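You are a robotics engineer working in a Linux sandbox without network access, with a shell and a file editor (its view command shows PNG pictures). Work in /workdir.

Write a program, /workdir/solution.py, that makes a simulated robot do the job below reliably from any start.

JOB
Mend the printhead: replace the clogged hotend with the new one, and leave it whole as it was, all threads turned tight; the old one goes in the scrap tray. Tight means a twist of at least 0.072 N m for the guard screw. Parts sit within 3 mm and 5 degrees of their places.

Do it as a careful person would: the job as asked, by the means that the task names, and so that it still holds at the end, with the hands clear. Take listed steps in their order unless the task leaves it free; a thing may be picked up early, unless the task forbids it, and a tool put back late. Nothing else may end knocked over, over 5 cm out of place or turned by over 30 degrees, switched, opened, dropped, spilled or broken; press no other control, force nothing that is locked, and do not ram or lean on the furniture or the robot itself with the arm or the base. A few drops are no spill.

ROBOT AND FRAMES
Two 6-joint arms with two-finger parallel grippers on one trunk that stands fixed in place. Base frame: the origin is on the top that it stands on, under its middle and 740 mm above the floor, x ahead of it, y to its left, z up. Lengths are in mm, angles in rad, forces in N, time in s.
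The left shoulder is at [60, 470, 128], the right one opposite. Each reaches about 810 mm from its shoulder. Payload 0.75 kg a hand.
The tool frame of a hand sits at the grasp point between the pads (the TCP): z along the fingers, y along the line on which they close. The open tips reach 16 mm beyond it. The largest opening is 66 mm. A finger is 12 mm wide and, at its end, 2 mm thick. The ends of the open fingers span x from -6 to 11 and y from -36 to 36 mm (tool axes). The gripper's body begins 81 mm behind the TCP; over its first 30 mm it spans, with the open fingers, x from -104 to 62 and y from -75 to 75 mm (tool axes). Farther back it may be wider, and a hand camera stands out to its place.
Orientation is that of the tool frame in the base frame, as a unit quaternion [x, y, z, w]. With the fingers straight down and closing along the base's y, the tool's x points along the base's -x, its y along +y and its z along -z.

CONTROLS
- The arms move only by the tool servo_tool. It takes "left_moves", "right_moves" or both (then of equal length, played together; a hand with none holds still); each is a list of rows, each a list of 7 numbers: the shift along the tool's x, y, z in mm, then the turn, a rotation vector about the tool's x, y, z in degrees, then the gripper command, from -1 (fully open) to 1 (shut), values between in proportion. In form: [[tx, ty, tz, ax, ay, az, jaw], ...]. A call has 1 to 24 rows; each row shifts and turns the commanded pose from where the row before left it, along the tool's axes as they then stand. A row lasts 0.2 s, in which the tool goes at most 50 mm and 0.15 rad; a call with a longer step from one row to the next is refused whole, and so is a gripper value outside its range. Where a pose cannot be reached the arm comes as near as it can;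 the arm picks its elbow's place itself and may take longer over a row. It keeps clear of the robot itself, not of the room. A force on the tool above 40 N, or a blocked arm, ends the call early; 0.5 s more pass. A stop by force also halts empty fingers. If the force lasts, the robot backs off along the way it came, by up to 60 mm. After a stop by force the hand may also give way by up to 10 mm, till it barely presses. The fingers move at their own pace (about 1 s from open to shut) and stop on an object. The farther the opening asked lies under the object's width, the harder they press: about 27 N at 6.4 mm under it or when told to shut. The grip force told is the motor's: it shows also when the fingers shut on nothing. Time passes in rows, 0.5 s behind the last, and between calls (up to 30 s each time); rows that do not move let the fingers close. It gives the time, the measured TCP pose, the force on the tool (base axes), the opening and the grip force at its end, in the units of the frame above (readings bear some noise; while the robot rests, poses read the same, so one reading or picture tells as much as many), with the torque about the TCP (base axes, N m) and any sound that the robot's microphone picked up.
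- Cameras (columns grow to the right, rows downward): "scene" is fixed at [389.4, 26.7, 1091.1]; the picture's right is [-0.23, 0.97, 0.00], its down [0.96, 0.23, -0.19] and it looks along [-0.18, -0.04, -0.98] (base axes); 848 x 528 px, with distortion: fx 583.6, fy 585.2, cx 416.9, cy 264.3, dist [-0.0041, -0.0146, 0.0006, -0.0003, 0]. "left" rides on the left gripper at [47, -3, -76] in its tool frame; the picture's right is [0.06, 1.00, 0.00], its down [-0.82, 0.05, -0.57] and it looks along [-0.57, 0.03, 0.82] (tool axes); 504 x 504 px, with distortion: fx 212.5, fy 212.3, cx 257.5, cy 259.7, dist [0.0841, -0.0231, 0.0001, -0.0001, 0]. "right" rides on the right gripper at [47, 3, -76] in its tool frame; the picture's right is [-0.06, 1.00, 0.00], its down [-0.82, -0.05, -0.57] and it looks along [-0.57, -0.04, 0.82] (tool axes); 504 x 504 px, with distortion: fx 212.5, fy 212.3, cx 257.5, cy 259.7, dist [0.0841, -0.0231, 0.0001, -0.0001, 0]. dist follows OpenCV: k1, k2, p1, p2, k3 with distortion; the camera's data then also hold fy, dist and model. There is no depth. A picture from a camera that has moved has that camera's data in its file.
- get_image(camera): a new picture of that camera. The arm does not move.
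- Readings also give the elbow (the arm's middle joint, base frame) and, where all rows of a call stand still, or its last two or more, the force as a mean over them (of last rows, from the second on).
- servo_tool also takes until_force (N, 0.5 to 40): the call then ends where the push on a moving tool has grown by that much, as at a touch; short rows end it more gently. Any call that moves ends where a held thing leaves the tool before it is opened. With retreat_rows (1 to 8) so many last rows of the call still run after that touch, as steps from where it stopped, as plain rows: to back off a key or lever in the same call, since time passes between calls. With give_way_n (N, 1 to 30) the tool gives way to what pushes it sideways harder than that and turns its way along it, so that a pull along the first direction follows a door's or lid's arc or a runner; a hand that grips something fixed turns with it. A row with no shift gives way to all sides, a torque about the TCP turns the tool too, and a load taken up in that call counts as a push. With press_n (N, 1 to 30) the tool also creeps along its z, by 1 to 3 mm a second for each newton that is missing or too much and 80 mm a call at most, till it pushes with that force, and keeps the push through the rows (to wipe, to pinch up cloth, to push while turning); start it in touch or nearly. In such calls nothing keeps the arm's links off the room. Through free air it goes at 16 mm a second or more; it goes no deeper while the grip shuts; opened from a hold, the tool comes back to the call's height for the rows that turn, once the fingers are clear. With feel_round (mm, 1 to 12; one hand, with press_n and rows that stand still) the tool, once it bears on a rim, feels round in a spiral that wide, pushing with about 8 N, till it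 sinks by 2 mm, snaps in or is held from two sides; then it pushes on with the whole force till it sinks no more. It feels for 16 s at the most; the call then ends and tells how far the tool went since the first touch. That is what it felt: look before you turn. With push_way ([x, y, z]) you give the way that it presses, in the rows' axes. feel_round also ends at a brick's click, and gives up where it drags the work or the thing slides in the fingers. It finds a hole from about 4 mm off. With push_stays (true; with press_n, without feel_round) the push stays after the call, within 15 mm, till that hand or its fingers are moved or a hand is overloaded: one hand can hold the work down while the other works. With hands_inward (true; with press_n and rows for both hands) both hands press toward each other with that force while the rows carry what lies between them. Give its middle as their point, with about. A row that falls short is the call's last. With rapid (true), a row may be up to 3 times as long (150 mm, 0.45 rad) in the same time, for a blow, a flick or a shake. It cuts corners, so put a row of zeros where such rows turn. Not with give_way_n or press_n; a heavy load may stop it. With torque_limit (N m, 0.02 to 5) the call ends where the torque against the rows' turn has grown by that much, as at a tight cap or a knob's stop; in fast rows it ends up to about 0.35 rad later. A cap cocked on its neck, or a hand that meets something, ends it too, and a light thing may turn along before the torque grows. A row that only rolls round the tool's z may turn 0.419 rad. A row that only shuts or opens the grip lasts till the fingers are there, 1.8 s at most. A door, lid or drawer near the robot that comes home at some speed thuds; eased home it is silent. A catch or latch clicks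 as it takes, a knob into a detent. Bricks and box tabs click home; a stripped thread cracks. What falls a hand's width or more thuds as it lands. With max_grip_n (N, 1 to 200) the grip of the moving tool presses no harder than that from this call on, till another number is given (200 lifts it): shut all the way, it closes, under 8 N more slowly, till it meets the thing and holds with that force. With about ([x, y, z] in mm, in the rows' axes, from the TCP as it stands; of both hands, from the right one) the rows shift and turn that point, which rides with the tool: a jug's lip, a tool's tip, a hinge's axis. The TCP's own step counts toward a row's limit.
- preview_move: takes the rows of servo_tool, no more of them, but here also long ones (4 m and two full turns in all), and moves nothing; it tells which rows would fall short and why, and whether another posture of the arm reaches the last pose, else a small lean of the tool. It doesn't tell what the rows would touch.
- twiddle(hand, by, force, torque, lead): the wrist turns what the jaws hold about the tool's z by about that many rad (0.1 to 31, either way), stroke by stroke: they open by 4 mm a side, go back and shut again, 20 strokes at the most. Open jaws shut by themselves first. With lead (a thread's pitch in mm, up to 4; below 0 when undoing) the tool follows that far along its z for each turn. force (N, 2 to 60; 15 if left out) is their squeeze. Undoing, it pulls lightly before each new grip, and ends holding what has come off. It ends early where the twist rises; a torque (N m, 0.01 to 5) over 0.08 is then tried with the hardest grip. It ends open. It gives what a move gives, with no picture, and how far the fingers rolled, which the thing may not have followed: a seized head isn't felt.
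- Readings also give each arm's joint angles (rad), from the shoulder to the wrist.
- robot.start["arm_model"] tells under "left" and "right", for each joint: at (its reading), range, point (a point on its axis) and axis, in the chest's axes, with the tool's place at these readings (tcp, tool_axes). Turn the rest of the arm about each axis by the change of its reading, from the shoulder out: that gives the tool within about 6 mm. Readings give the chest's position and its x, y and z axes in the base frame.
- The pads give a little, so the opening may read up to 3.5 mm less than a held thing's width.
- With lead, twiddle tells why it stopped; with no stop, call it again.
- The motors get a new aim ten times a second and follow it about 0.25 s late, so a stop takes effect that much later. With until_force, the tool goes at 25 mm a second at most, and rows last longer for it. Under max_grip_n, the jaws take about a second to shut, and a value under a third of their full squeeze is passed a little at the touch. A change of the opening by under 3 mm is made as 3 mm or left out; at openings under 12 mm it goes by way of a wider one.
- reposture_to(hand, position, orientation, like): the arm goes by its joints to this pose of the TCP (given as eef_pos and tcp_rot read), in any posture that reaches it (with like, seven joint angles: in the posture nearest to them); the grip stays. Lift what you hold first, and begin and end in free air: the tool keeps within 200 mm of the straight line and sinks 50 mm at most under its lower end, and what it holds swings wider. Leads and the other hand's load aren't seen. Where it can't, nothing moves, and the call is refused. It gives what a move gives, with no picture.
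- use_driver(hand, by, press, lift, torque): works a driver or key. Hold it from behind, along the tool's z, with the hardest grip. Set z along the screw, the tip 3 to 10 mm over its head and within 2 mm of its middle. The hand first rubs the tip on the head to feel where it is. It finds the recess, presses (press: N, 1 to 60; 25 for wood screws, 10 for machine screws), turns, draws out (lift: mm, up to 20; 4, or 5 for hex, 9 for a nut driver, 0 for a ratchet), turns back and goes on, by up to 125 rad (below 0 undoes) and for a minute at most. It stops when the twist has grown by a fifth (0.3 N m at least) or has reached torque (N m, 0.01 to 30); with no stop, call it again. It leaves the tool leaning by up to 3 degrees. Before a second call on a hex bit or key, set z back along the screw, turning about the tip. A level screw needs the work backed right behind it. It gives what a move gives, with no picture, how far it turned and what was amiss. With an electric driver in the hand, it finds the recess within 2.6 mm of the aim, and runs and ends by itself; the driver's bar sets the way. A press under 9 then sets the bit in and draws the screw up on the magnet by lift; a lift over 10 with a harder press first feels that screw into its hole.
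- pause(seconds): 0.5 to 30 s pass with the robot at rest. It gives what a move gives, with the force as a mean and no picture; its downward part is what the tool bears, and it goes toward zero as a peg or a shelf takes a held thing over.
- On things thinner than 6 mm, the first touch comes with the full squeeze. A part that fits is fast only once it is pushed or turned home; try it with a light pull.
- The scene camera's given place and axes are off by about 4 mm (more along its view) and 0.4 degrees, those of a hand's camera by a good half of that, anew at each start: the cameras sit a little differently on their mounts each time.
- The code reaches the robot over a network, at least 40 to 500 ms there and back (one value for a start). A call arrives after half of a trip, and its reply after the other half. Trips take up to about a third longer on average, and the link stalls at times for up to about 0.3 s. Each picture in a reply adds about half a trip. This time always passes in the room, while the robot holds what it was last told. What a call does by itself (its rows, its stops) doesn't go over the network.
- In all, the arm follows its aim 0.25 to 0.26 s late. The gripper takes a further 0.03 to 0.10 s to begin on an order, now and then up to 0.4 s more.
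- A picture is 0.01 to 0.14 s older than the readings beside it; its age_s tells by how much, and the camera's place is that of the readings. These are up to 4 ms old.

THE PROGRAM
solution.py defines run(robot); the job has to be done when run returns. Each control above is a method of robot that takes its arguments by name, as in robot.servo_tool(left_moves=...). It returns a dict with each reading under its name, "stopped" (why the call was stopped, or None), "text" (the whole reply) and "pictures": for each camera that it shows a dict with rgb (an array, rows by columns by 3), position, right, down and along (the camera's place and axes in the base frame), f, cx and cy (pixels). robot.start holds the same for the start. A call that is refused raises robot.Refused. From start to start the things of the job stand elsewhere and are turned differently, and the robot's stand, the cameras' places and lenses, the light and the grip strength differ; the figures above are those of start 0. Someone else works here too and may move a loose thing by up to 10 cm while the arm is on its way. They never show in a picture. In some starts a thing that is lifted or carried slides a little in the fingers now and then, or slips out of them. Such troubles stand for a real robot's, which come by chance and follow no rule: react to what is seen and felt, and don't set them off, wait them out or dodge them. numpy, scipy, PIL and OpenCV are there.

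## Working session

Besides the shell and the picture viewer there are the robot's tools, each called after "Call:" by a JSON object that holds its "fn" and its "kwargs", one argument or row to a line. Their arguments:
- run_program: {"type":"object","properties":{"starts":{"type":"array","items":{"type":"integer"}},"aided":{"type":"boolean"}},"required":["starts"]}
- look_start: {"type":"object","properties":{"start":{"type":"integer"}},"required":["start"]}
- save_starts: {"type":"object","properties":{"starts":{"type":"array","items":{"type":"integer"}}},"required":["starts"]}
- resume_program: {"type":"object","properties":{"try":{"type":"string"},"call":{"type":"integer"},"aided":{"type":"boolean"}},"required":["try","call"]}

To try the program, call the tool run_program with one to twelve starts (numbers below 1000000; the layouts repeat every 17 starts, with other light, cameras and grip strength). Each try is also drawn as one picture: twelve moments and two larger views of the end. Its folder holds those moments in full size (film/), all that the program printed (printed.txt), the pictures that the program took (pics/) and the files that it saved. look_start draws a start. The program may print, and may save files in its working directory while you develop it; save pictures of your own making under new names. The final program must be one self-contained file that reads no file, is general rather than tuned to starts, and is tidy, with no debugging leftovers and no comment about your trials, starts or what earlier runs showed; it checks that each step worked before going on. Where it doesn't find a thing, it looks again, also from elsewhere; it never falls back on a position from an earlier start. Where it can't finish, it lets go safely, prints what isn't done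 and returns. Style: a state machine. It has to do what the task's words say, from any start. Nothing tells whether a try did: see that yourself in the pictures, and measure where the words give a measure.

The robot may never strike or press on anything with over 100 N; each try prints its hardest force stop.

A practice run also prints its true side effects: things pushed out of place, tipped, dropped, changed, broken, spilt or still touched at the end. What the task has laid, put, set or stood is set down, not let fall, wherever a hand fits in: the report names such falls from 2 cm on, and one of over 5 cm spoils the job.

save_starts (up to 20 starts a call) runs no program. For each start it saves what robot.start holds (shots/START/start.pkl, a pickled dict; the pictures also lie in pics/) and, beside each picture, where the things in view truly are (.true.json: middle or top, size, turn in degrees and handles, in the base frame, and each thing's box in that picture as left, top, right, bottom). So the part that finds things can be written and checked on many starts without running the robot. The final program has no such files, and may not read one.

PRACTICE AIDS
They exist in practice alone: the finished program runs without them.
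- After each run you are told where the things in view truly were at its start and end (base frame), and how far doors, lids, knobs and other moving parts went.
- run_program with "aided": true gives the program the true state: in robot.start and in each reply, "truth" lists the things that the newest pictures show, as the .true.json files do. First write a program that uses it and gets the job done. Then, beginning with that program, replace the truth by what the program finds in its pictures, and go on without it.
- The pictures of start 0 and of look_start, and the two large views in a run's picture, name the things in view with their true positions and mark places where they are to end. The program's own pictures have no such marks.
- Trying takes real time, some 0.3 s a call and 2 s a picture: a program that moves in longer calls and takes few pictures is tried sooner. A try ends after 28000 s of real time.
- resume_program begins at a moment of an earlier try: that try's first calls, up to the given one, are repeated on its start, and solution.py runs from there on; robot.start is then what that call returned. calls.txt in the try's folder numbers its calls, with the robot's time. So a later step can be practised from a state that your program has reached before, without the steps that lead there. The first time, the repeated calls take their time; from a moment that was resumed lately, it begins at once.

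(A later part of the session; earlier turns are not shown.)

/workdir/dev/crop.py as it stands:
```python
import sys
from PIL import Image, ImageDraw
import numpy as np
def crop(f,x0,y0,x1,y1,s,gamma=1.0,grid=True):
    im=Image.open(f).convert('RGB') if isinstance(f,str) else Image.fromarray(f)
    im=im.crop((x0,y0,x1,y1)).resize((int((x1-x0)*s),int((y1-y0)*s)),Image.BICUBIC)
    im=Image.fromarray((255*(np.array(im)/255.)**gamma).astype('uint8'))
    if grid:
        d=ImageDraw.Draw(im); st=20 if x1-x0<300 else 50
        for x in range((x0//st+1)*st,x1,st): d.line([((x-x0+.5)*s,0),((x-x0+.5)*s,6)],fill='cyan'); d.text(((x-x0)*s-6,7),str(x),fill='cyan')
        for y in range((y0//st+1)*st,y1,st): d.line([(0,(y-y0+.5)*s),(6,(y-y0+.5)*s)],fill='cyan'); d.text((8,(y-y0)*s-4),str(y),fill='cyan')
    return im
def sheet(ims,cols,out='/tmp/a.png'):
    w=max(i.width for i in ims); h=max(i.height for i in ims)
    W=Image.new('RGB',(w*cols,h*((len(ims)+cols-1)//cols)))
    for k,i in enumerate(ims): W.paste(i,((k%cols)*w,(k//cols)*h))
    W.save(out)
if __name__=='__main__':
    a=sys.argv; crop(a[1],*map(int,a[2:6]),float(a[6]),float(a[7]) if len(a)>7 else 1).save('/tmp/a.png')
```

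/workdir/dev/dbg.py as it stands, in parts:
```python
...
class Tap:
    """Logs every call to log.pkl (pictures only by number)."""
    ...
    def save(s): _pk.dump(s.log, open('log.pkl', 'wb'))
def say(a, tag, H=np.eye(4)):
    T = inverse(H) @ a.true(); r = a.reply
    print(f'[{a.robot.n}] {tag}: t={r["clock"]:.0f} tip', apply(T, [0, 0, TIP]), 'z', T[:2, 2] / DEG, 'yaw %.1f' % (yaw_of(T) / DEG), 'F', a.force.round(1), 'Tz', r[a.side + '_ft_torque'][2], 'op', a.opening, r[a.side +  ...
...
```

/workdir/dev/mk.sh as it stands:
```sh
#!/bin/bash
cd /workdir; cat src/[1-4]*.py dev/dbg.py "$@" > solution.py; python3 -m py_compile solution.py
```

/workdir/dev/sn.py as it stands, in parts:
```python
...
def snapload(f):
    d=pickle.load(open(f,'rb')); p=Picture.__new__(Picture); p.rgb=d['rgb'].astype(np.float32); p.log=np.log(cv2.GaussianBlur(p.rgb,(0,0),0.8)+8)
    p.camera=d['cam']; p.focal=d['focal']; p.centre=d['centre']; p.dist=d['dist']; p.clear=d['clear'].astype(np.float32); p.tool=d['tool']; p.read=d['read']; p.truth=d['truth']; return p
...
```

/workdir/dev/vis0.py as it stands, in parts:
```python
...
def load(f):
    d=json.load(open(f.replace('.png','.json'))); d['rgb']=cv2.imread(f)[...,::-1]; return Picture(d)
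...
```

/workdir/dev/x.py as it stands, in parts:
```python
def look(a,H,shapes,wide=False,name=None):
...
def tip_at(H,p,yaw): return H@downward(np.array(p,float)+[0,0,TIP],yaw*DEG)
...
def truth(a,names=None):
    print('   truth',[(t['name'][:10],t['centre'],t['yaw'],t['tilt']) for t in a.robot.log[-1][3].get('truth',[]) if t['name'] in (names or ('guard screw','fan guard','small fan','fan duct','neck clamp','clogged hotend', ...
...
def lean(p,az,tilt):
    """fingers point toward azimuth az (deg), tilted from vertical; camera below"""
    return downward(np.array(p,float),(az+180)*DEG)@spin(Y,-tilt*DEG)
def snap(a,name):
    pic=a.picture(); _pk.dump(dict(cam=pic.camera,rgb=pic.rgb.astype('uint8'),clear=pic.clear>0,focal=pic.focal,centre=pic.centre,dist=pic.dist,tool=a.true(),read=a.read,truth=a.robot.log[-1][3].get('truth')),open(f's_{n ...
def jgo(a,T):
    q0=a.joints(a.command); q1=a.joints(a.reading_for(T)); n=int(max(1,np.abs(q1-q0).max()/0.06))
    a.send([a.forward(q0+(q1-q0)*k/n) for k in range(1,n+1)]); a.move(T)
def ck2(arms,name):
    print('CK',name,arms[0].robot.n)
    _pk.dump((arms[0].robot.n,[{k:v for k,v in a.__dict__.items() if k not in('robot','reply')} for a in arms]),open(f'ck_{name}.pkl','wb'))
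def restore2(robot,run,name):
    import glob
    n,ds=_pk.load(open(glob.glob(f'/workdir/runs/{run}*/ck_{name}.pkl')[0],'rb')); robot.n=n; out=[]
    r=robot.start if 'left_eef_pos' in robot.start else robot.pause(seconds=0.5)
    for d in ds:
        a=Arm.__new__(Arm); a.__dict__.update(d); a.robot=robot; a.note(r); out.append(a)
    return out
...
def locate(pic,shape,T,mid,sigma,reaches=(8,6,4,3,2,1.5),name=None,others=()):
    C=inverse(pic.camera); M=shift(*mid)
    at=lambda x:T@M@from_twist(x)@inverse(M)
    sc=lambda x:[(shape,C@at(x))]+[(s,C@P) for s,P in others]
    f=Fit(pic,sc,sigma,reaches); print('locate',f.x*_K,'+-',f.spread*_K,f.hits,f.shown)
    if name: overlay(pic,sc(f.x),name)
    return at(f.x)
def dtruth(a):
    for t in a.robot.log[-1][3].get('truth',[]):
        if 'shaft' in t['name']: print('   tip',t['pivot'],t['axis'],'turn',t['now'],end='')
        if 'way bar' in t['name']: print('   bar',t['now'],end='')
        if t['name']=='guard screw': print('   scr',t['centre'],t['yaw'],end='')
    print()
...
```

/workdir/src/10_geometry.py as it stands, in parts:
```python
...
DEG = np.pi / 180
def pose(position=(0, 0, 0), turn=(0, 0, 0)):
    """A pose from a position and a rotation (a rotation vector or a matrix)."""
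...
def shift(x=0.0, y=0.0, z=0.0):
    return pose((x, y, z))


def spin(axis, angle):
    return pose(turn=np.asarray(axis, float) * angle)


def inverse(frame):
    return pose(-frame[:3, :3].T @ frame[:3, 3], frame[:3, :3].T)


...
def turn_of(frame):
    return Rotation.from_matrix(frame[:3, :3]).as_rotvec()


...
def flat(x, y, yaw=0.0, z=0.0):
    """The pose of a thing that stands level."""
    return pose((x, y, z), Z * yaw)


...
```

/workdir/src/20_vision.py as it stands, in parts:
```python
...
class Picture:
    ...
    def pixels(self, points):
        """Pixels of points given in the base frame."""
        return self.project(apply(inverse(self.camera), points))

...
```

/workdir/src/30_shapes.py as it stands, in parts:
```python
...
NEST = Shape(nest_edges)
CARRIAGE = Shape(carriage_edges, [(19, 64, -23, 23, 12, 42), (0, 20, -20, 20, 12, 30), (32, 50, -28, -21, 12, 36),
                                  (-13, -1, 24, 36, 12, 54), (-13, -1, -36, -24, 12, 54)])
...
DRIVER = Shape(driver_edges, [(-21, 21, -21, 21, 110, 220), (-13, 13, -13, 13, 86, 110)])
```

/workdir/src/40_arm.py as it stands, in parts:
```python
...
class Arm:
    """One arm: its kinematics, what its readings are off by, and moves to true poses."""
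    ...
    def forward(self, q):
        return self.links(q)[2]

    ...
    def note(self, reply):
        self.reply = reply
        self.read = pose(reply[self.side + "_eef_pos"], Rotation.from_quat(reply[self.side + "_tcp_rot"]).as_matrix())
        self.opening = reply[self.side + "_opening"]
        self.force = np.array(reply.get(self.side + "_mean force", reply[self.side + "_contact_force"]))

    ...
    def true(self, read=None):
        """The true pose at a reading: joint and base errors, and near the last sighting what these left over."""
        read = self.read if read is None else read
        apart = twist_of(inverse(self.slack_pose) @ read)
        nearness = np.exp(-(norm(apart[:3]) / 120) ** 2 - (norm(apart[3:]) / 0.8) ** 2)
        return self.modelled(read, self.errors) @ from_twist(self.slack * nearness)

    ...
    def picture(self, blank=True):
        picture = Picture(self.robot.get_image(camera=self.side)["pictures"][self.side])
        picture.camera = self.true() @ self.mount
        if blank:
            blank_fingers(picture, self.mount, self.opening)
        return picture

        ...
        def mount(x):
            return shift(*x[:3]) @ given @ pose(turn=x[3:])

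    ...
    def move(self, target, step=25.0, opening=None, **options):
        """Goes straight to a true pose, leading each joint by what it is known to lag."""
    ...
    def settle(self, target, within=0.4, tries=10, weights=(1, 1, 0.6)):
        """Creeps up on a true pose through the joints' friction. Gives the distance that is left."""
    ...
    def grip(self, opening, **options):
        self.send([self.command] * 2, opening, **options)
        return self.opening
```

Call:
{"fn": "resume_program", "kwargs": {
  "try": "020_start2",
  "call": 289,
  "aided": false
}}

```text
start 2: the program ran to its end; ended at 432 s after 64 calls; force stops 0; side effects: ph drivers power is still touched; picture: runs/023_start2/film.png
truly, at the start (base frame, mm): new hotend middle [41.0, -123.0, 11.0], turned -133.0 degrees; neck clamp middle [181.0, 70.0, 35.0], turned -90.0 degrees; fan duct middle [162.0, 70.0, 29.0], turned -90.0 degrees; small fan middle [159.0, 70.0, 49.0], turned -90.0 degrees; fan guard middle [162.0, 70.0, 53.0], turned -90.0 degrees; guard screw middle [181.0, 40.0, 54.0], turned -90.0 degrees; clogged hotend middle [156.0, 70.0, 23.0], turned -90.0 degrees; scrap tray top [68.0, -275.0, 4.0], turned -90.0 degrees; electric cross screwdriver middle [247.0, -191.0, 159.0], turned -111.0 degrees; cross screwdriver middle [276.0, -113.0, 101.0], turned -111.0 degrees; way bar (green end pushed in: it drives in; red: o middle [252.0, -193.0, 108.0], slid to -5.0 (shut -5.0, open 5.0); leaflet middle [482.0, 96.0, 133.0], turned -84.0 degrees; tool block middle [261.0, -151.0, 35.0], turned -111.0 degrees; printhead carriage middle [188.0, 70.0, 30.0], turned -90.0 degrees; scrap tray middle [68.0, -275.0, 13.0], turned -90.0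 degrees
truly, at the end (base frame, mm): new hotend middle [41.0, -123.0, 11.0], turned -133.0 degrees; neck clamp middle [181.0, 70.0, 35.0], turned -90.0 degrees; fan duct middle [162.0, 69.0, 29.0], turned -90.0 degrees; small fan middle [159.0, 69.0, 49.0], turned -90.0 degrees; fan guard middle [162.0, 69.0, 54.0], turned -89.0 degrees; guard screw middle [181.0, 99.0, 58.0], turned 148.0 degrees; guard screw middle [181.0, 40.0, 58.0], turned 91.0 degrees; clogged hotend middle [156.0, 70.0, 23.0], turned -90.0 degrees; scrap tray top [68.0, -275.0, 4.0], turned -90.0 degrees; electric cross screwdriver middle [199.0, -192.0, 283.0], turned -114.0 degrees; way bar (green end pushed in: it drives in; red: o middle [202.0, -198.0, 232.0], slid to -5.0 (shut -5.0, open 5.0); printhead carriage middle [188.0, 70.0, 30.0], turned -90.0 degrees; electric cross screwdriver shaft middle [196.0, -199.0, 179.0], turned to 17276.7 degrees (shut 0.0, open 360.0); cross screwdriver middle [275.0, -114.0, 101.0], turned -111.0 degrees; screw block middle [48.0, 240.0, 7.0], turned -90.0 degrees; tool block middle [260.0, -154.0, 35.0], turned -111.0 degrees
truly, parts that move: way bar (green end pushed in: it drives in; red: o slides from -5 (shut) to 5 (open) mm: -5 at the start, -5 to -5 on the way, -5 at the end; electric cross screwdriver shaft turns from 0 (shut) to 360 (open) degrees: 17276.7 at the start, 17276.7 to 17276.7 on the way, 17276.7 at the end
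```

```bash
cd /workdir && python3 - <<'E'
import pickle,numpy as np
np.set_printoptions(suppress=True,linewidth=200,precision=1)
for t,d,q,j,F,c in pickle.load(open('runs/023_start2/out.pkl','rb')): print(t,int(d[0]),q.round().astype(int),j.round().astype(int))
E
```

```text
slow 2 [ 0 -6 18 -8 -2  3] [-1 -3 16 -8 -2  4]
slow 4 [ 1 -5 17 -8 -6  4] [ 1 -3 16 -8 -6  4]
slow 6 [ 4 -3 18 -7 -3  6] [ 5  0 16 -8 -2  6]
slow 8 [ 5  2 14 -1  3  8] [ 5  2 16 -1  0  6]
slow 10 [ 8  3 17 -2  2  8] [ 8  6 16 -1  3  8]
slow 12 [10  4 16  0  4  7] [12  6 16 -1  3  9]
slow 14 [10  7 17  6 10 10] [12  9 16  5 10 11]
slow 16 [15  6 20  3  7 13] [15  9 18  5  8 11]
slow 18 [16 11 23  6 10 11] [17 14 21  5 12 13]
slow 20 [18 11 23 10 10 15] [17 14 21 12 12 15]
slow 22 [20 13 26 10 12 19] [20 16 23 12 14 16]
slow 24 [22 18 26 11 19 25] [22 20 26 12 17 25]
slow 22 [23 18 27 11 18 28] [22 20 26 12 17 25]
slow 20 [22 17 28 12 15 28] [22 20 26 12 15 27]
slow 18 [22 17 28 12 12 27] [22 20 26 12 14 25]
slow 16 [22 18 26 13 14 19] [22 20 26 12 14 18]
slow 14 [18 17 28  6  7 15] [19 20 24  5  8 16]
slow 12 [18 18 26  3  7 17] [19 20 24  3  7 16]
slow 10 [16 17 26  1  1 18] [15 20 24  3  1 15]
slow 8 [12 17 20  3  3 12] [12 20 19  3  3 13]
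slow 6 [ 9 17 21  3 -1 11] [10 20 19  3  0 11]
slow 4 [10 17 17 -6  0 14] [10 20 16 -6  1 11]
slow 2 [10 16 14 -8 -2 15] [10 18 14 -6 -2 11]
slow 0 [ 6 12 15 -6 -4 10] [ 6 14 14 -6 -6  9]
slow -2 [  4   9  13  -7 -11   0] [ 5 11 11 -6 -9 -1]
slow -4 [  3   8  12 -13 -11  -1] [  3  11   9 -13  -9  -1]
slow -6 [  0   9   2 -13  -9  -4] [  1   9   2 -13 -11  -3]
slow -8 [ -3   7   2 -14 -12  -4] [ -2   7   2 -13 -12  -5]
slow -10 [ -4   3   2 -20 -15  -5] [ -4   6   2 -20 -16  -6]
slow -12 [ -7   3   3 -21 -16  -8] [ -6   6   0 -20 -14  -8]
slow -14 [ -9   0   2 -20 -20  -8] [ -9   2   0 -20 -18 -10]
slow -16 [-10  -2  -3 -28 -21  -9] [ -9  -1  -3 -27 -23 -10]
uni1 0 [ -3  -3  -1 -10  -5  -8] [ -2  -1  -2 -11  -6  -8]
uni1 1 [-2 -3  7 -9 -7 -2] [-1 -1  7 -9 -9 -3]
uni1 2 [-1 -6  6 -9 -8 -1] [-1 -3  4 -9 -7 -3]
uni1 3 [ 1 -4  5 -9 -4  4] [ 1 -3  4 -9 -6  2]
uni-1 0 [ 4 15 13 -4 -1  8] [ 5 16 12 -4 -2  9]
uni-1 1 [  8  15  16 -10  -6  14] [ 8 18 14 -9 -4 15]
uni-1 2 [ 6 16 19 -4 -4 13] [ 6 18 18 -2 -2 11]
uni-1 3 [ 8 13 23 -2 -6 14] [ 8 14 21 -2 -6 11]
dith1 0 [  5   3   9 -16  -7   8] [  5   6   7 -15  -7   6]
dith1 1 [ 1  4 10 -9 -6  1] [ 1  6  9 -8 -6 -1]
dith1 2 [  5   7   9 -12  -6   5] [  6   9   7 -13  -6   6]
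dith1 3 [ 2  6 15 -6 -5  7] [ 3  7 12 -6 -4  6]
dith-1 0 [ -2   2  13  -6 -11  -1] [-1  6 11 -8 -9  1]
dith-1 1 [ -1   4   9 -11  -4   3] [ -1   7   5 -11  -2   2]
dith-1 2 [ 0  6 15 -4 -6  4] [ 1  9 12 -4 -6  2]
dith-1 3 [ 6  9 10 -8 -2  8] [ 6 11  9 -8 -4  6]
```

```bash
cd /workdir && cat > /tmp/k.py <<'E'
exec(open('/workdir/dev/sn.py').read())
class R: start=pickle.load(open('/workdir/shots/2/start.pkl','rb'))
a=Arm(R,'left'); Q=[];P=[]
for f in sorted(glob.glob('runs/0*/log.pkl')):
  for n,k,kw,r in pickle.load(open(f,'rb')):
    if 'left_eef_pos' in r and 'left_moves' in kw:
        a.note(r); Q.append(np.delete(r['left_joint angles'],2)); P.append(a.read)
Q=np.array(Q); print(len(Q))
for j in range(6):
    st=2*np.pi/4096; print(j,'quantised?',abs(np.exp(2j*np.pi*np.unique(Q[:,j])/st).mean()).round(2),end='; ')
print()
D=np.array([np.r_[(P[i+1]-P[i])[:3,3]-(a.forward(Q[i+1])-a.forward(Q[i]))[:3,3], 1e3*(turn_of(P[i+1]@inverse(P[i]))-turn_of(a.forward(Q[i+1])@inverse(a.forward(Q[i]))))] for i in range(len(Q)-1) if 0<np.abs(Q[i+1]-Q[i]).max()<0.02])
print(len(D),D.std(0)/2**.5)
D=np.array([np.r_[(P[i+1]-P[i])[:3,3],1e3*turn_of(P[i+1]@inverse(P[i]))] for i in range(len(Q)-1) if np.abs(Q[i+1]-Q[i]).max()==0]); print(len(D),D.std(0)); 
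D=np.array([np.r_[(P[i+1]-P[i])[:3,3],1e3*turn_of(P[i+1]@inverse(P[i]))] for i in range(len(Q)-1) if np.abs(Q[i+1]-Q[i])[:5].max()==0 and Q[i+1][5]!=Q[i][5]]); print(len(D),D[:12])
E
python3 /tmp/k.py
```

```text
Traceback (most recent call last):
  File "/tmp/k.py", line 5, in <module>
    for n,k,kw,r in pickle.load(open(f,'rb')):
        ^^^^^^^^
ValueError: too many values to unpack (expected 4)
```

```bash
cd /workdir && sed -i "s#runs/0\*/log.pkl#runs/0[12]*/log.pkl#" /tmp/k.py && python3 /tmp/k.py
```

```text
825
0 quantised? 0.07; 1 quantised? 0.13; 2 quantised? 0.07; 3 quantised? 0.08; 4 quantised? 0.08; 5 quantised? 0.08; 
552 [0.18 0.21 0.25 1.18 0.8  0.85]
90 [0.11 0.14 0.11 0.93 0.53 0.81]
22 [[  -0.1    -0.1    -0.1    -0.02   -0.03   -2.78]
 [  -0.1    -0.5    -0.1    -0.      0.03    1.66]
 [   0.      0.      0.      1.67   -1.08    2.79]
 [  -0.1    -0.1    -0.1    -0.02   -0.03   -2.78]
 [   0.      0.     -0.1    -2.87   -8.33 -317.48]
 [   0.1    -0.1     0.1     0.      0.      0.  ]
 [   0.      0.1     0.1     2.78    0.55    1.62]
 [  -0.1     0.2    -0.1    -0.04   -0.13   -7.2 ]
 [  -0.3     0.      0.      7.8    18.3   691.74]
 [   0.      0.2     0.1    -4.27  -19.08 -682.17]
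 [   0.1     0.1    -0.1     1.56    1.02  -12.82]
 [   0.1    -0.3     0.1    -2.78   -0.54    0.02]]
```

```bash
cd /workdir
cat > dev/e15.py <<'E'
def run(robot):
    robot=Tap(robot); H=flat(188,70); S=[NEST,CARRIAGE]
    try:
        a,b=restore2(robot,'020','free'); a.picture()
        def carry(name,u,z,to,down,yaw=90):
            T=tip_at(H,(u,0,z+20),yaw)@shift(-3,0,0); a.move(T); a.settle(T,.8,3)
            T=shift(0,0,-20)@T; a.move(T,6); a.settle(T,.6,4)
            a.grip(0); say(a,'grip',H); ck2([a,b],name+'grip')
            for dz in (8,16,40): a.move(shift(0,0,dz)@T,4); say(a,'lift',H)
            snap(a,name+'up'); truth(a,('fan guard','small fan','guard screw','printhead carriage'))
            P=shift(*to,0)@T
            a.move(shift(0,0,40)@P); a.move(shift(0,0,down+5)@P,10); a.move(shift(0,0,down-1)@P,2); say(a,'down',H)
            a.grip(66); a.move(shift(0,0,30)@P); snap(a,name+'put'); truth(a,('fan guard','small fan','guard screw','printhead carriage'))
            a.move(shift(0,0,40)@T)
        carry('guard',-26,50.5,(0,160),-50)
        snap(a,'noguard')
        carry('fan',-29,49,(80,160),-44)
        for k,(p,yaw) in enumerate((((-26,0,62),90),((-26,0,62),180),((-20,0,62),0))):
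            jgo(a,tip_at(H,p,yaw)); look(a,H,S); snap(a,f'v{k}')
        jgo(a,lean((162,150,70),-90,45)); look(a,H,S); snap(a,'v3')
        jgo(a,tip_at(H,(-26,0,80),90))
        truth(a); ck2([a,b],'duct')
    finally: robot.save()
E
dev/mk.sh dev/x.py dev/e15.py
```

```text
(no output)
```

Call:
{"fn": "resume_program", "kwargs": {
  "try": "020_start2",
  "call": 289,
  "aided": true
}}

```text
start 2: the program ran to its end; ended at 432 s after 62 calls; force stops 0; side effects: ph drivers power is still touched; picture: runs/024_start2/film.png
truly, at the start (base frame, mm): new hotend middle [41.0, -123.0, 11.0], turned -133.0 degrees; neck clamp middle [181.0, 70.0, 35.0], turned -90.0 degrees; fan duct middle [162.0, 70.0, 29.0], turned -90.0 degrees; small fan middle [159.0, 70.0, 49.0], turned -90.0 degrees; fan guard middle [162.0, 70.0, 53.0], turned -90.0 degrees; guard screw middle [181.0, 40.0, 54.0], turned -90.0 degrees; clogged hotend middle [156.0, 70.0, 23.0], turned -90.0 degrees; scrap tray top [68.0, -275.0, 4.0], turned -90.0 degrees; electric cross screwdriver middle [247.0, -191.0, 159.0], turned -111.0 degrees; cross screwdriver middle [276.0, -113.0, 101.0], turned -111.0 degrees; way bar (green end pushed in: it drives in; red: o middle [252.0, -193.0, 108.0], slid to -5.0 (shut -5.0, open 5.0); leaflet middle [482.0, 96.0, 133.0], turned -84.0 degrees; tool block middle [261.0, -151.0, 35.0], turned -111.0 degrees; printhead carriage middle [188.0, 70.0, 30.0], turned -90.0 degrees; scrap tray middle [68.0, -275.0, 13.0], turned -90.0 degrees
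truly, at the end (base frame, mm): new hotend middle [41.0, -123.0, 11.0], turned -133.0 degrees; neck clamp middle [181.0, 70.0, 35.0], turned -90.0 degrees; fan duct middle [162.0, 70.0, 29.0], turned -90.0 degrees; small fan middle [239.0, 227.0, 5.0], turned -90.0 degrees; fan guard middle [163.0, 228.0, 3.0], turned -89.0 degrees; guard screw middle [182.0, 259.0, 7.0], turned 148.0 degrees; guard screw middle [182.0, 199.0, 7.0], turned 91.0 degrees; clogged hotend middle [157.0, 70.0, 23.0], turned -90.0 degrees; scrap tray top [68.0, -275.0, 4.0], turned -90.0 degrees; electric cross screwdriver middle [199.0, -192.0, 283.0], turned -114.0 degrees; way bar (green end pushed in: it drives in; red: o middle [202.0, -198.0, 232.0], slid to -5.0 (shut -5.0, open 5.0); printhead carriage middle [188.0, 70.0, 30.0], turned -90.0 degrees; electric cross screwdriver shaft middle [196.0, -199.0, 179.0], turned to 17276.7 degrees (shut 0.0, open 360.0); cross screwdriver middle [275.0, -114.0, 101.0], turned -111.0 degrees; screw block middle [48.0, 240.0, 7.0], turned -90.0 degrees; tool block middle [260.0, -154.0, 35.0], turned -111.0 degrees
truly, parts that move: way bar (green end pushed in: it drives in; red: o slides from -5 (shut) to 5 (open) mm: -5 at the start, -5 to -5 on the way, -5 at the end; electric cross screwdriver shaft turns from 0 (shut) to 360 (open) degrees: 17276.7 at the start, 17276.7 to 17276.7 on the way, 17276.7 at the end
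 [-26.53  -2.24  89.28] z [0.2  0.01] yaw 90.1 F [ 0.   0.4 -6. ] Tz -0.02 op 51.0 33.3  
   truth [('small fan', [159.0, 70.0, 49.0], -89.0, 0), ('fan guard', [161.0, 70.0, 93.0], -89.0, 0), ('guard scre', [180.0, 101.0, 93.0], 148.0, 0), ('guard scre', [181.0, 41.0, 94.0], 91.0, 0), ('printhead ', [188.0, 70.0, 30.0], -90.0, 0)]
[302] down: t=360 tip [-24.7  155.9    0.24] z [ 0.14 -0.27] yaw 90.1 F [ 0.2 -0.6  4.5] Tz 0.03 op 51.0 33.0  
   truth [('small fan', [159.0, 70.0, 49.0], -89.0, 0), ('fan guard', [163.0, 228.0, 3.0], -89.0, 0), ('guard scre', [182.0, 259.0, 7.0], 148.0, 0), ('guard scre', [182.0, 199.0, 7.0], 91.0, 0), ('printhead ', [188.0, 70.0, 30.0], -90.0, 0)]
[317] grip: t=376 tip [-29.77  -2.86  48.41] z [ 0.31 -0.02] yaw 89.8 F [ 0.9 -5.2 -0.6] Tz 0.06 op 38.7 33.0  
CK fangrip 317
[318] lift: t=377 tip [-30.66  -2.43  52.31] z [-0.09  0.39] yaw 89.9 F [-1.  -1.  -4.7] Tz 0.07 op 38.7 32.9  
[319] lift: t=379 tip [-30.5   -2.33  62.91] z [-0.07  0.4 ] yaw 90.0 F [-0.8  1.  -4.8] Tz 0.06 op 38.7 32.7  
[320] lift: t=381 tip [-30.69  -2.39  87.  ] z [-0.12  0.49] yaw 89.9 F [ 0.  -0.7 -5.4] Tz 0.04 op 38.7 32.9  
   truth [('small fan', [157.0, 70.0, 88.0], -90.0, 1), ('fan guard', [163.0, 228.0, 3.0], -89.0, 0), ('guard scre', [182.0, 199.0, 7.0], 91.0, 0), ('printhead ', [188.0, 70.0, 30.0], -90.0, 0)]
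[324] down: t=388 tip [ 50.97 155.37   5.09] z [-0.24 -0.13] yaw 89.9 F [ 0.5 -0.8  3.5] Tz 0.09 op 38.7 33.0  
   truth [('small fan', [239.0, 227.0, 5.0], -90.0, 0), ('fan guard', [163.0, 228.0, 3.0], -89.0, 0), ('guard scre', [182.0, 259.0, 7.0], 148.0, 0), ('guard scre', [182.0, 199.0, 7.0], 91.0, 0), ('printhead ', [188.0, 70.0, 30.0], -90.0, 0)]
[331] look [-0.11 -0.28  0.14 -0.02 -0.13  0.09] +- [0.24 0.27 0.16 0.17 0.18 0.05] [84 10] [111  10]
[336] look [ 0.06 -0.2   0.24 -0.06 -0.04 -0.01] +- [0.19 0.25 0.15 0.17 0.14 0.06] [91 16] [107  16]
[342] look [-0.5  -0.27  1.08 -0.21  0.43  0.1 ] +- [0.15 0.22 0.19 0.11 0.15 0.14] [51 16] [80 16]
[347] look [-0.23 -0.39  0.64  0.06 -0.03 -0.05] +- [0.26 0.45 0.32 0.21 0.24 0.08] [77  0] [114   0]
   truth [('new hotend', [41.0, -123.0, 11.0], -133.0, 0), ('neck clamp', [181.0, 70.0, 35.0], -90.0, 0), ('fan duct', [162.0, 70.0, 29.0], -90.0, 0), ('small fan', [239.0, 227.0, 5.0], -90.0, 0), ('fan guard', [163.0, 228.0, 3.0], -89.0, 0), ('guard scre', [182.0, 199.0, 7.0], 91.0, 0), ('clogged ho', [157.0, 70.0, 23.0], -90.0, 0), ('printhead ', [188.0, 70.0, 30.0], -90.0, 0)]
CK duct 351
```

```bash
cd /workdir && python3 - <<'E'
exec(open('/workdir/dev/sn.py').read())
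ims=[]
for n in ('guardput','noguard','v0','v1','v2','v3'):
    p=snapload(f'runs/024_start2/s_{n}.pkl')
    c=p.pixels(np.array([[162,70+160*(n=='guardput'),40.-40*(n=='guardput')]]))[0].astype(int)
    ims.append(crop(p.rgb.astype('uint8'),c[0]-95,c[1]-95,c[0]+95,c[1]+95,2.6,.6))
sheet(ims,3)
E
```

```text
(no output)
```

View /tmp/a.png

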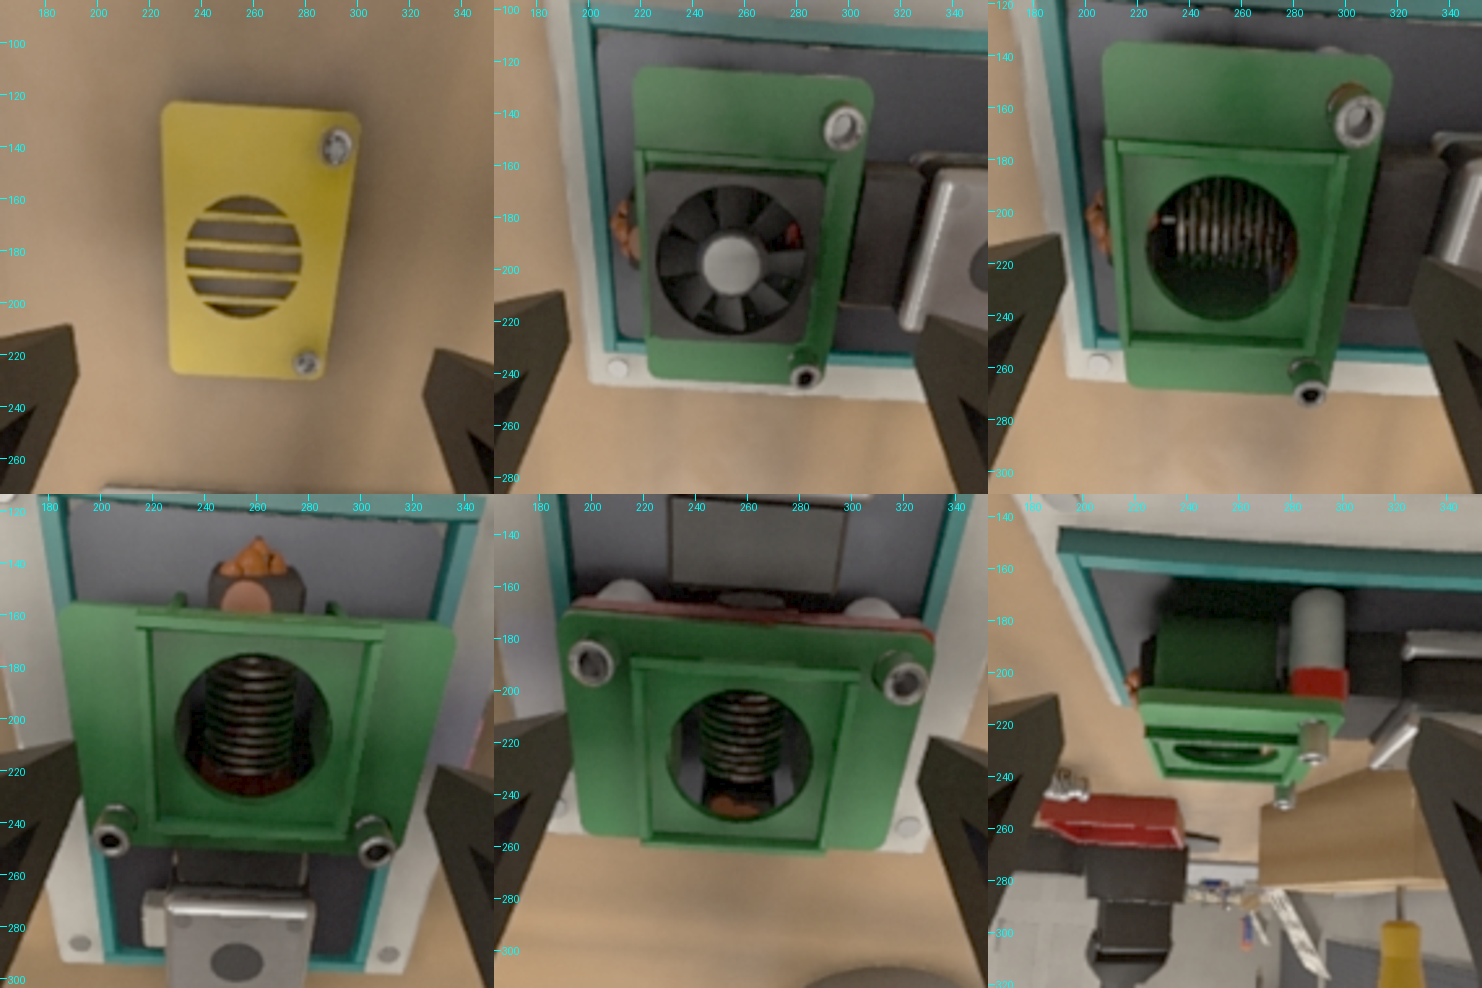

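```bash
cd /workdir && cat > dev/e16.py <<'E'
def run(robot):
    robot=Tap(robot); H=flat(188,70); S=[NEST,CARRIAGE]
    try:
        a,b=restore2(robot,'024','duct'); a.picture()
        N=('fan duct','neck clamp','clogged hotend','printhead carriage')
        T=tip_at(H,(-26,0,60),90)@shift(-3,0,0); a.move(T); a.settle(T,.8,3); look(a,H,S)
        T=shift(0,0,-19)@T; a.move(T,6); a.settle(T,.6,4)
        a.grip(0); say(a,'grip',H); ck2([a,b],'ductgrip')
        for dz in (2,4,8,12,20): a.move(shift(0,0,dz)@T,2); say(a,'lift',H); truth(a,N)
        snap(a,'up'); ck2([a,b],'ductup')
    finally: robot.save()
E
dev/mk.sh dev/x.py dev/e16.py
```

```text
(no output)
```

Call:
{"fn": "resume_program", "kwargs": {
  "try": "024_start2",
  "call": 351,
  "aided": true
}}

```text
start 2: the program ran to its end; ended at 447 s after 14 calls; force stops 0; side effects: ph duct is still touched; ph drivers power is still touched; ph worn does not stay where it was left; picture: runs/025_start2/film.png
truly, at the start (base frame, mm): new hotend middle [41.0, -123.0, 11.0], turned -133.0 degrees; neck clamp middle [181.0, 70.0, 35.0], turned -90.0 degrees; fan duct middle [162.0, 70.0, 29.0], turned -90.0 degrees; small fan middle [159.0, 70.0, 49.0], turned -90.0 degrees; fan guard middle [162.0, 70.0, 53.0], turned -90.0 degrees; guard screw middle [181.0, 40.0, 54.0], turned -90.0 degrees; clogged hotend middle [156.0, 70.0, 23.0], turned -90.0 degrees; scrap tray top [68.0, -275.0, 4.0], turned -90.0 degrees; electric cross screwdriver middle [247.0, -191.0, 159.0], turned -111.0 degrees; cross screwdriver middle [276.0, -113.0, 101.0], turned -111.0 degrees; way bar (green end pushed in: it drives in; red: o middle [252.0, -193.0, 108.0], slid to -5.0 (shut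 -5.0, open 5.0); leaflet middle [482.0, 96.0, 133.0], turned -84.0 degrees; tool block middle [261.0, -151.0, 35.0], turned -111.0 degrees; printhead carriage middle [188.0, 70.0, 30.0], turned -90.0 degrees; scrap tray middle [68.0, -275.0, 13.0], turned -90.0 degrees
truly, at the end (base frame, mm): new hotend middle [41.0, -123.0, 11.0], turned -133.0 degrees; neck clamp middle [180.0, 72.0, 44.0], turned -90.0 degrees; fan duct middle [161.0, 73.0, 40.0], turned -90.0 degrees; small fan middle [239.0, 227.0, 5.0], turned -90.0 degrees; fan guard middle [163.0, 228.0, 3.0], turned -89.0 degrees; guard screw middle [182.0, 259.0, 7.0], turned 148.0 degrees; guard screw middle [182.0, 199.0, 7.0], turned 91.0 degrees; clogged hotend middle [155.0, 72.0, 33.0], turned -90.0 degrees; scrap tray top [68.0, -275.0, 4.0], turned -90.0 degrees; electric cross screwdriver middle [199.0, -192.0, 283.0], turned -114.0 degrees; way bar (green end pushed in: it drives in; red: o middle [202.0, -198.0, 232.0], slid to -5.0 (shut -5.0, open 5.0); printhead carriage middle [187.0, 72.0, 39.0], turned -90.0 degrees; electric cross screwdriver shaft middle [196.0, -199.0, 179.0], turned to 17276.7 degrees (shut 0.0, open 360.0); cross screwdriver middle [275.0, -114.0, 101.0], turned -111.0 degrees; screw block middle [48.0, 240.0, 7.0], turned -90.0 degrees; tool block middle [260.0, -154.0, 35.0], turned -111.0 degrees
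truly, parts that move: way bar (green end pushed in: it drives in; red: o slides from -5 (shut) to 5 (open) mm: -5 at the start, -5 to -5 on the way, -5 at the end; electric cross screwdriver shaft turns from 0 (shut) to 360 (open) degrees: 17276.7 at the start, 17276.7 to 17276.7 on the way, 17276.7 at the end
[357] look [-0.24 -0.09  0.05 -0.05 -0.15 -0.08] +- [0.22 0.26 0.16 0.16 0.17 0.06] [79 12] [108  12]
[359] grip: t=439 tip [-25.88  -2.74  41.02] z [ 0.07 -0.03] yaw 89.9 F [-0.4  1.2  3.1] Tz 0.02 op 51.0 32.9  
CK ductgrip 359
[360] lift: t=441 tip [-26.22  -2.77  42.05] z [0.16 0.21] yaw 90.1 F [-1.7  5.5 -3.7] Tz -0.01 op 51.0 32.5  
   truth [('neck clamp', [181.0, 70.0, 35.0], -90.0, 0), ('fan duct', [162.0, 70.0, 30.0], -90.0, 0), ('clogged ho', [156.0, 70.0, 23.0], -90.0, 1), ('printhead ', [188.0, 70.0, 30.0], -90.0, 0)]
[361] lift: t=442 tip [-26.25  -2.64  42.55] z [0.08 0.29] yaw 90.0 F [ 0.7  0.5 -6.7] Tz -0.04 op 51.0 32.6  
   truth [('neck clamp', [181.0, 70.0, 36.0], -90.0, 1), ('fan duct', [162.0, 70.0, 31.0], -90.0, 0), ('clogged ho', [156.0, 70.0, 24.0], -90.0, 1), ('printhead ', [188.0, 70.0, 31.0], -90.0, 1)]
[362] lift: t=443 tip [-26.37  -2.12  42.85] z [-0.    0.37] yaw 90.0 F [  0.2   0.4 -11.7] Tz -0.05 op 51.0 33.2  
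   truth [('neck clamp', [181.0, 70.0, 36.0], -90.0, 1), ('fan duct', [162.0, 71.0, 31.0], -90.0, 0), ('clogged ho', [156.0, 70.0, 24.0], -90.0, 1), ('printhead ', [188.0, 70.0, 31.0], -90.0, 1)]
[363] lift: t=445 tip [-26.18  -1.36  45.19] z [-0.16  0.86] yaw 90.0 F [  0.9  -2.7 -13.6] Tz 0.01 op 51.0 33.0  
   truth [('neck clamp', [181.0, 71.0, 38.0], -90.0, 1), ('fan duct', [162.0, 71.0, 33.0], -90.0, 1), ('clogged ho', [156.0, 70.0, 27.0], -90.0, 1), ('printhead ', [188.0, 71.0, 33.0], -90.0, 1)]
[364] lift: t=447 tip [-27.04  -0.04  51.64] z [-0.3   1.51] yaw 90.0 F [  0.5  -1.8 -11.5] Tz 0.01 op 51.0 33.4  
   truth [('neck clamp', [180.0, 72.0, 44.0], -90.0, 2), ('fan duct', [161.0, 72.0, 39.0], -90.0, 2), ('clogged ho', [155.0, 72.0, 33.0], -90.0, 2), ('printhead ', [187.0, 72.0, 39.0], -90.0, 2)]
CK ductup 365
```

```bash
cd /workdir && cat > dev/e17.py <<'E'
def run(robot):
    robot=Tap(robot); H=flat(188,70); S=[NEST,CARRIAGE]
    try:
        a,b=restore2(robot,'024','duct')
        a.move(shift(0,0,100)@a.true())
        L=flat(482,96,6*DEG)
        for k,(y,z) in enumerate(((150,190),(50,190),(-50,190),(-150,190),(150,100),(50,100),(-50,100))):
            p=np.array([-96+z*96/265,y,z]); d=np.array([np.cos(20*DEG),0,-np.sin(20*DEG)]); eye=p-d*112
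            # camera looks along d; it sits below the hand
            R=lean((0,0,0),0,35); eye_t=a.mount[:3,3]
            T=L@pose(eye-R[:3,:3]@eye_t+[0,0,10],R[:3,:3])
            jgo(a,T); p=snap(a,f'l{k}'); print(T[:3,3],a.true()[:3,3],p.camera[:3,2])
    finally: robot.save()
E
dev/mk.sh dev/x.py dev/e17.py
```

```text
(no output)
```

Call:
{"fn": "resume_program", "kwargs": {
  "try": "024_start2",
  "call": 351,
  "aided": false
}}

```text
start 2: the program ran to its end; ended at 464 s after 23 calls; force stops 0; side effects: ph drivers power is still touched; picture: runs/026_start2/film.png
truly, at the start (base frame, mm): new hotend middle [41.0, -123.0, 11.0], turned -133.0 degrees; neck clamp middle [181.0, 70.0, 35.0], turned -90.0 degrees; fan duct middle [162.0, 70.0, 29.0], turned -90.0 degrees; small fan middle [159.0, 70.0, 49.0], turned -90.0 degrees; fan guard middle [162.0, 70.0, 53.0], turned -90.0 degrees; guard screw middle [181.0, 40.0, 54.0], turned -90.0 degrees; clogged hotend middle [156.0, 70.0, 23.0], turned -90.0 degrees; scrap tray top [68.0, -275.0, 4.0], turned -90.0 degrees; electric cross screwdriver middle [247.0, -191.0, 159.0], turned -111.0 degrees; cross screwdriver middle [276.0, -113.0, 101.0], turned -111.0 degrees; way bar (green end pushed in: it drives in; red: o middle [252.0, -193.0, 108.0], slid to -5.0 (shut -5.0, open 5.0); leaflet middle [482.0, 96.0, 133.0], turned -84.0 degrees; tool block middle [261.0, -151.0, 35.0], turned -111.0 degrees; printhead carriage middle [188.0, 70.0, 30.0], turned -90.0 degrees; scrap tray middle [68.0, -275.0, 13.0], turned -90.0 degrees
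truly, at the end (base frame, mm): new hotend middle [41.0, -123.0, 11.0], turned -133.0 degrees; neck clamp middle [181.0, 70.0, 35.0], turned -90.0 degrees; fan duct middle [162.0, 70.0, 29.0], turned -90.0 degrees; small fan middle [239.0, 227.0, 5.0], turned -90.0 degrees; fan guard middle [163.0, 228.0, 3.0], turned -89.0 degrees; guard screw middle [182.0, 259.0, 7.0], turned 148.0 degrees; guard screw middle [182.0, 199.0, 7.0], turned 91.0 degrees; clogged hotend middle [157.0, 70.0, 23.0], turned -90.0 degrees; scrap tray top [68.0, -275.0, 4.0], turned -90.0 degrees; electric cross screwdriver middle [199.0, -192.0, 283.0], turned -114.0 degrees; way bar (green end pushed in: it drives in; red: o middle [202.0, -198.0, 232.0], slid to -5.0 (shut -5.0, open 5.0); leaflet middle [482.0, 96.0, 133.0], turned -84.0 degrees; electric cross screwdriver shaft middle [196.0, -199.0, 179.0], turned to 17276.7 degrees (shut 0.0, open 360.0); cross screwdriver middle [275.0, -114.0, 101.0], turned -111.0 degrees; printhead carriage middle [188.0, 70.0, 30.0], turned -90.0 degrees; tool block middle [260.0, -154.0, 35.0], turned -111.0 degrees
truly, parts that move: way bar (green end pushed in: it drives in; red: o slides from -5 (shut) to 5 (open) mm: -5 at the start, -5 to -5 on the way, -5 at the end; electric cross screwdriver shaft turns from 0 (shut) to 360 (open) degrees: 17276.7 at the start, 17276.7 to 17276.7 on the way, 17276.7 at the end
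[419.43 244.14 200.74] [418.14 242.88 199.87] [ 0.93  0.13 -0.35]
[429.88 144.69 200.74] [430.57 144.09 201.95] [ 0.93  0.13 -0.34]
[440.34  45.23 200.74] [440.54  44.98 200.55] [ 0.93  0.13 -0.34]
[450.79 -54.22 200.74] [435.21 -19.73 184.79] [ 0.93  0.13 -0.34]
[387.   240.73 110.74] [386.26 239.21 110.47] [ 0.93  0.13 -0.35]
[397.46 141.28 110.74] [398.34 143.3  111.35] [ 0.93  0.13 -0.34]
[407.91  41.83 110.74] [408.53  42.62 112.47] [ 0.93  0.14 -0.34]
```

```bash
cd /workdir && python3 - <<'E'
exec(open('/workdir/dev/sn.py').read())
ims=[]
for n in range(7):
    p=snapload(f'runs/026_start2/s_l{n}.pkl')
    ims.append(crop(p.rgb.astype('uint8'),130,70,390,330,1.6,.8,False))
sheet(ims,4)
E
```

```text
(no output)
```

View /tmp/a.png

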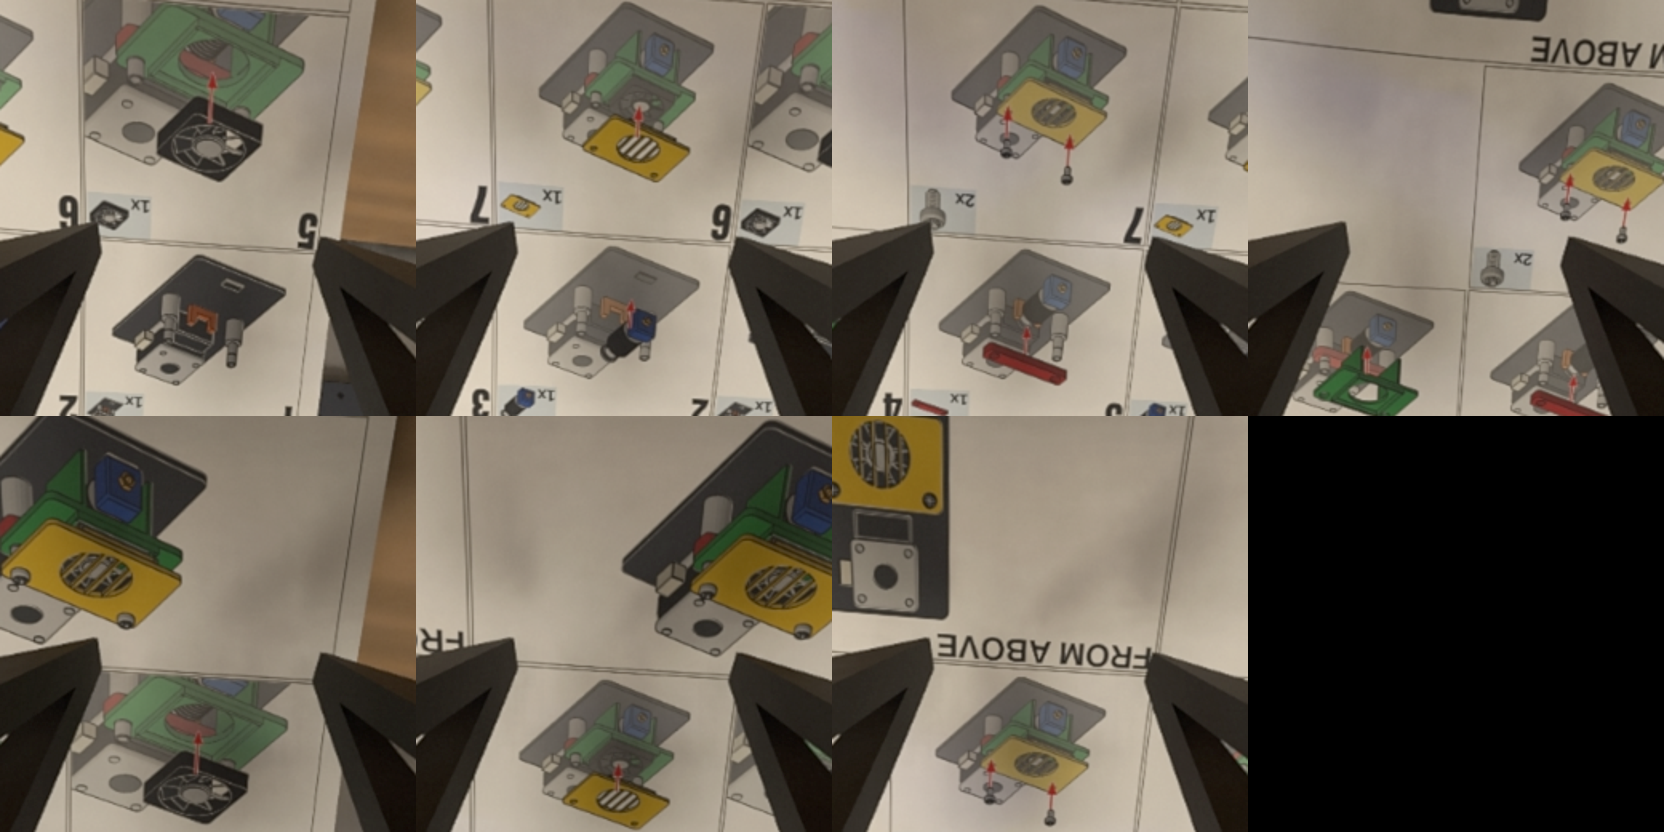

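```bash
cd /workdir && cat > dev/e18.py <<'E'
def run(robot):
    robot=Tap(robot); H=flat(188,70); S=[NEST,CARRIAGE]
    try:
        a,b=restore2(robot,'024','duct')
        N=('fan duct','neck clamp','clogged hotend','printhead carriage')
        D=locate(snap(b,'up'),DRIVER,b.true()@b.held@pose((0,0,146))@spin(X,-4*DEG)@pose((0,0,-146)),(0,0,160),[2,2,3,.05,.05,.02],name='o3.png'); held=inverse(b.true())@D; print(D[:3,3],D[:3,2]); dtruth(b)
        W=flat(246,-194,-21*DEG,80); b.move(W@inverse(held)); b.settle(W@inverse(held),.8,4); snap(b,'hole'); dtruth(b)
        tip=lambda:np.array([t['pivot'] for t in b.reply['truth'] if 'shaft' in t['name']][0])
        W[:2,3]+=[246,-194]-tip()[:2]; W[2,3]=74; b.settle(W@inverse(held),.8,4); dtruth(b)
        for z in (62,40,15,7,3): W[2,3]=z; b.move(W@inverse(held),6); say(b,'in'); dtruth(b)
        b.grip(66); b.move(b.true()@shift(0,0,-70)); b.picture(); dtruth(b); truth(b,('tool block','electric cross screwdriver'))
        b.move(shift(0,0,90)@b.true()); b.grip(0)
        T=lean((234,62,41+14),82,38)
        jgo(b,shift(0,0,170)@T@shift(0,0,-60)); ck2([a,b],'nodriver')
        a.move(tip_at(H,(-26,60,100),90))
        b.move(T@shift(0,0,-50)); look(b,H,S); b.move(T@shift(0,0,-15)); look(b,H,S,name='ob.png'); ck2([a,b],'prehold')
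    finally: robot.save()
E
dev/mk.sh dev/x.py dev/e18.py
```

```text
(no output)
```

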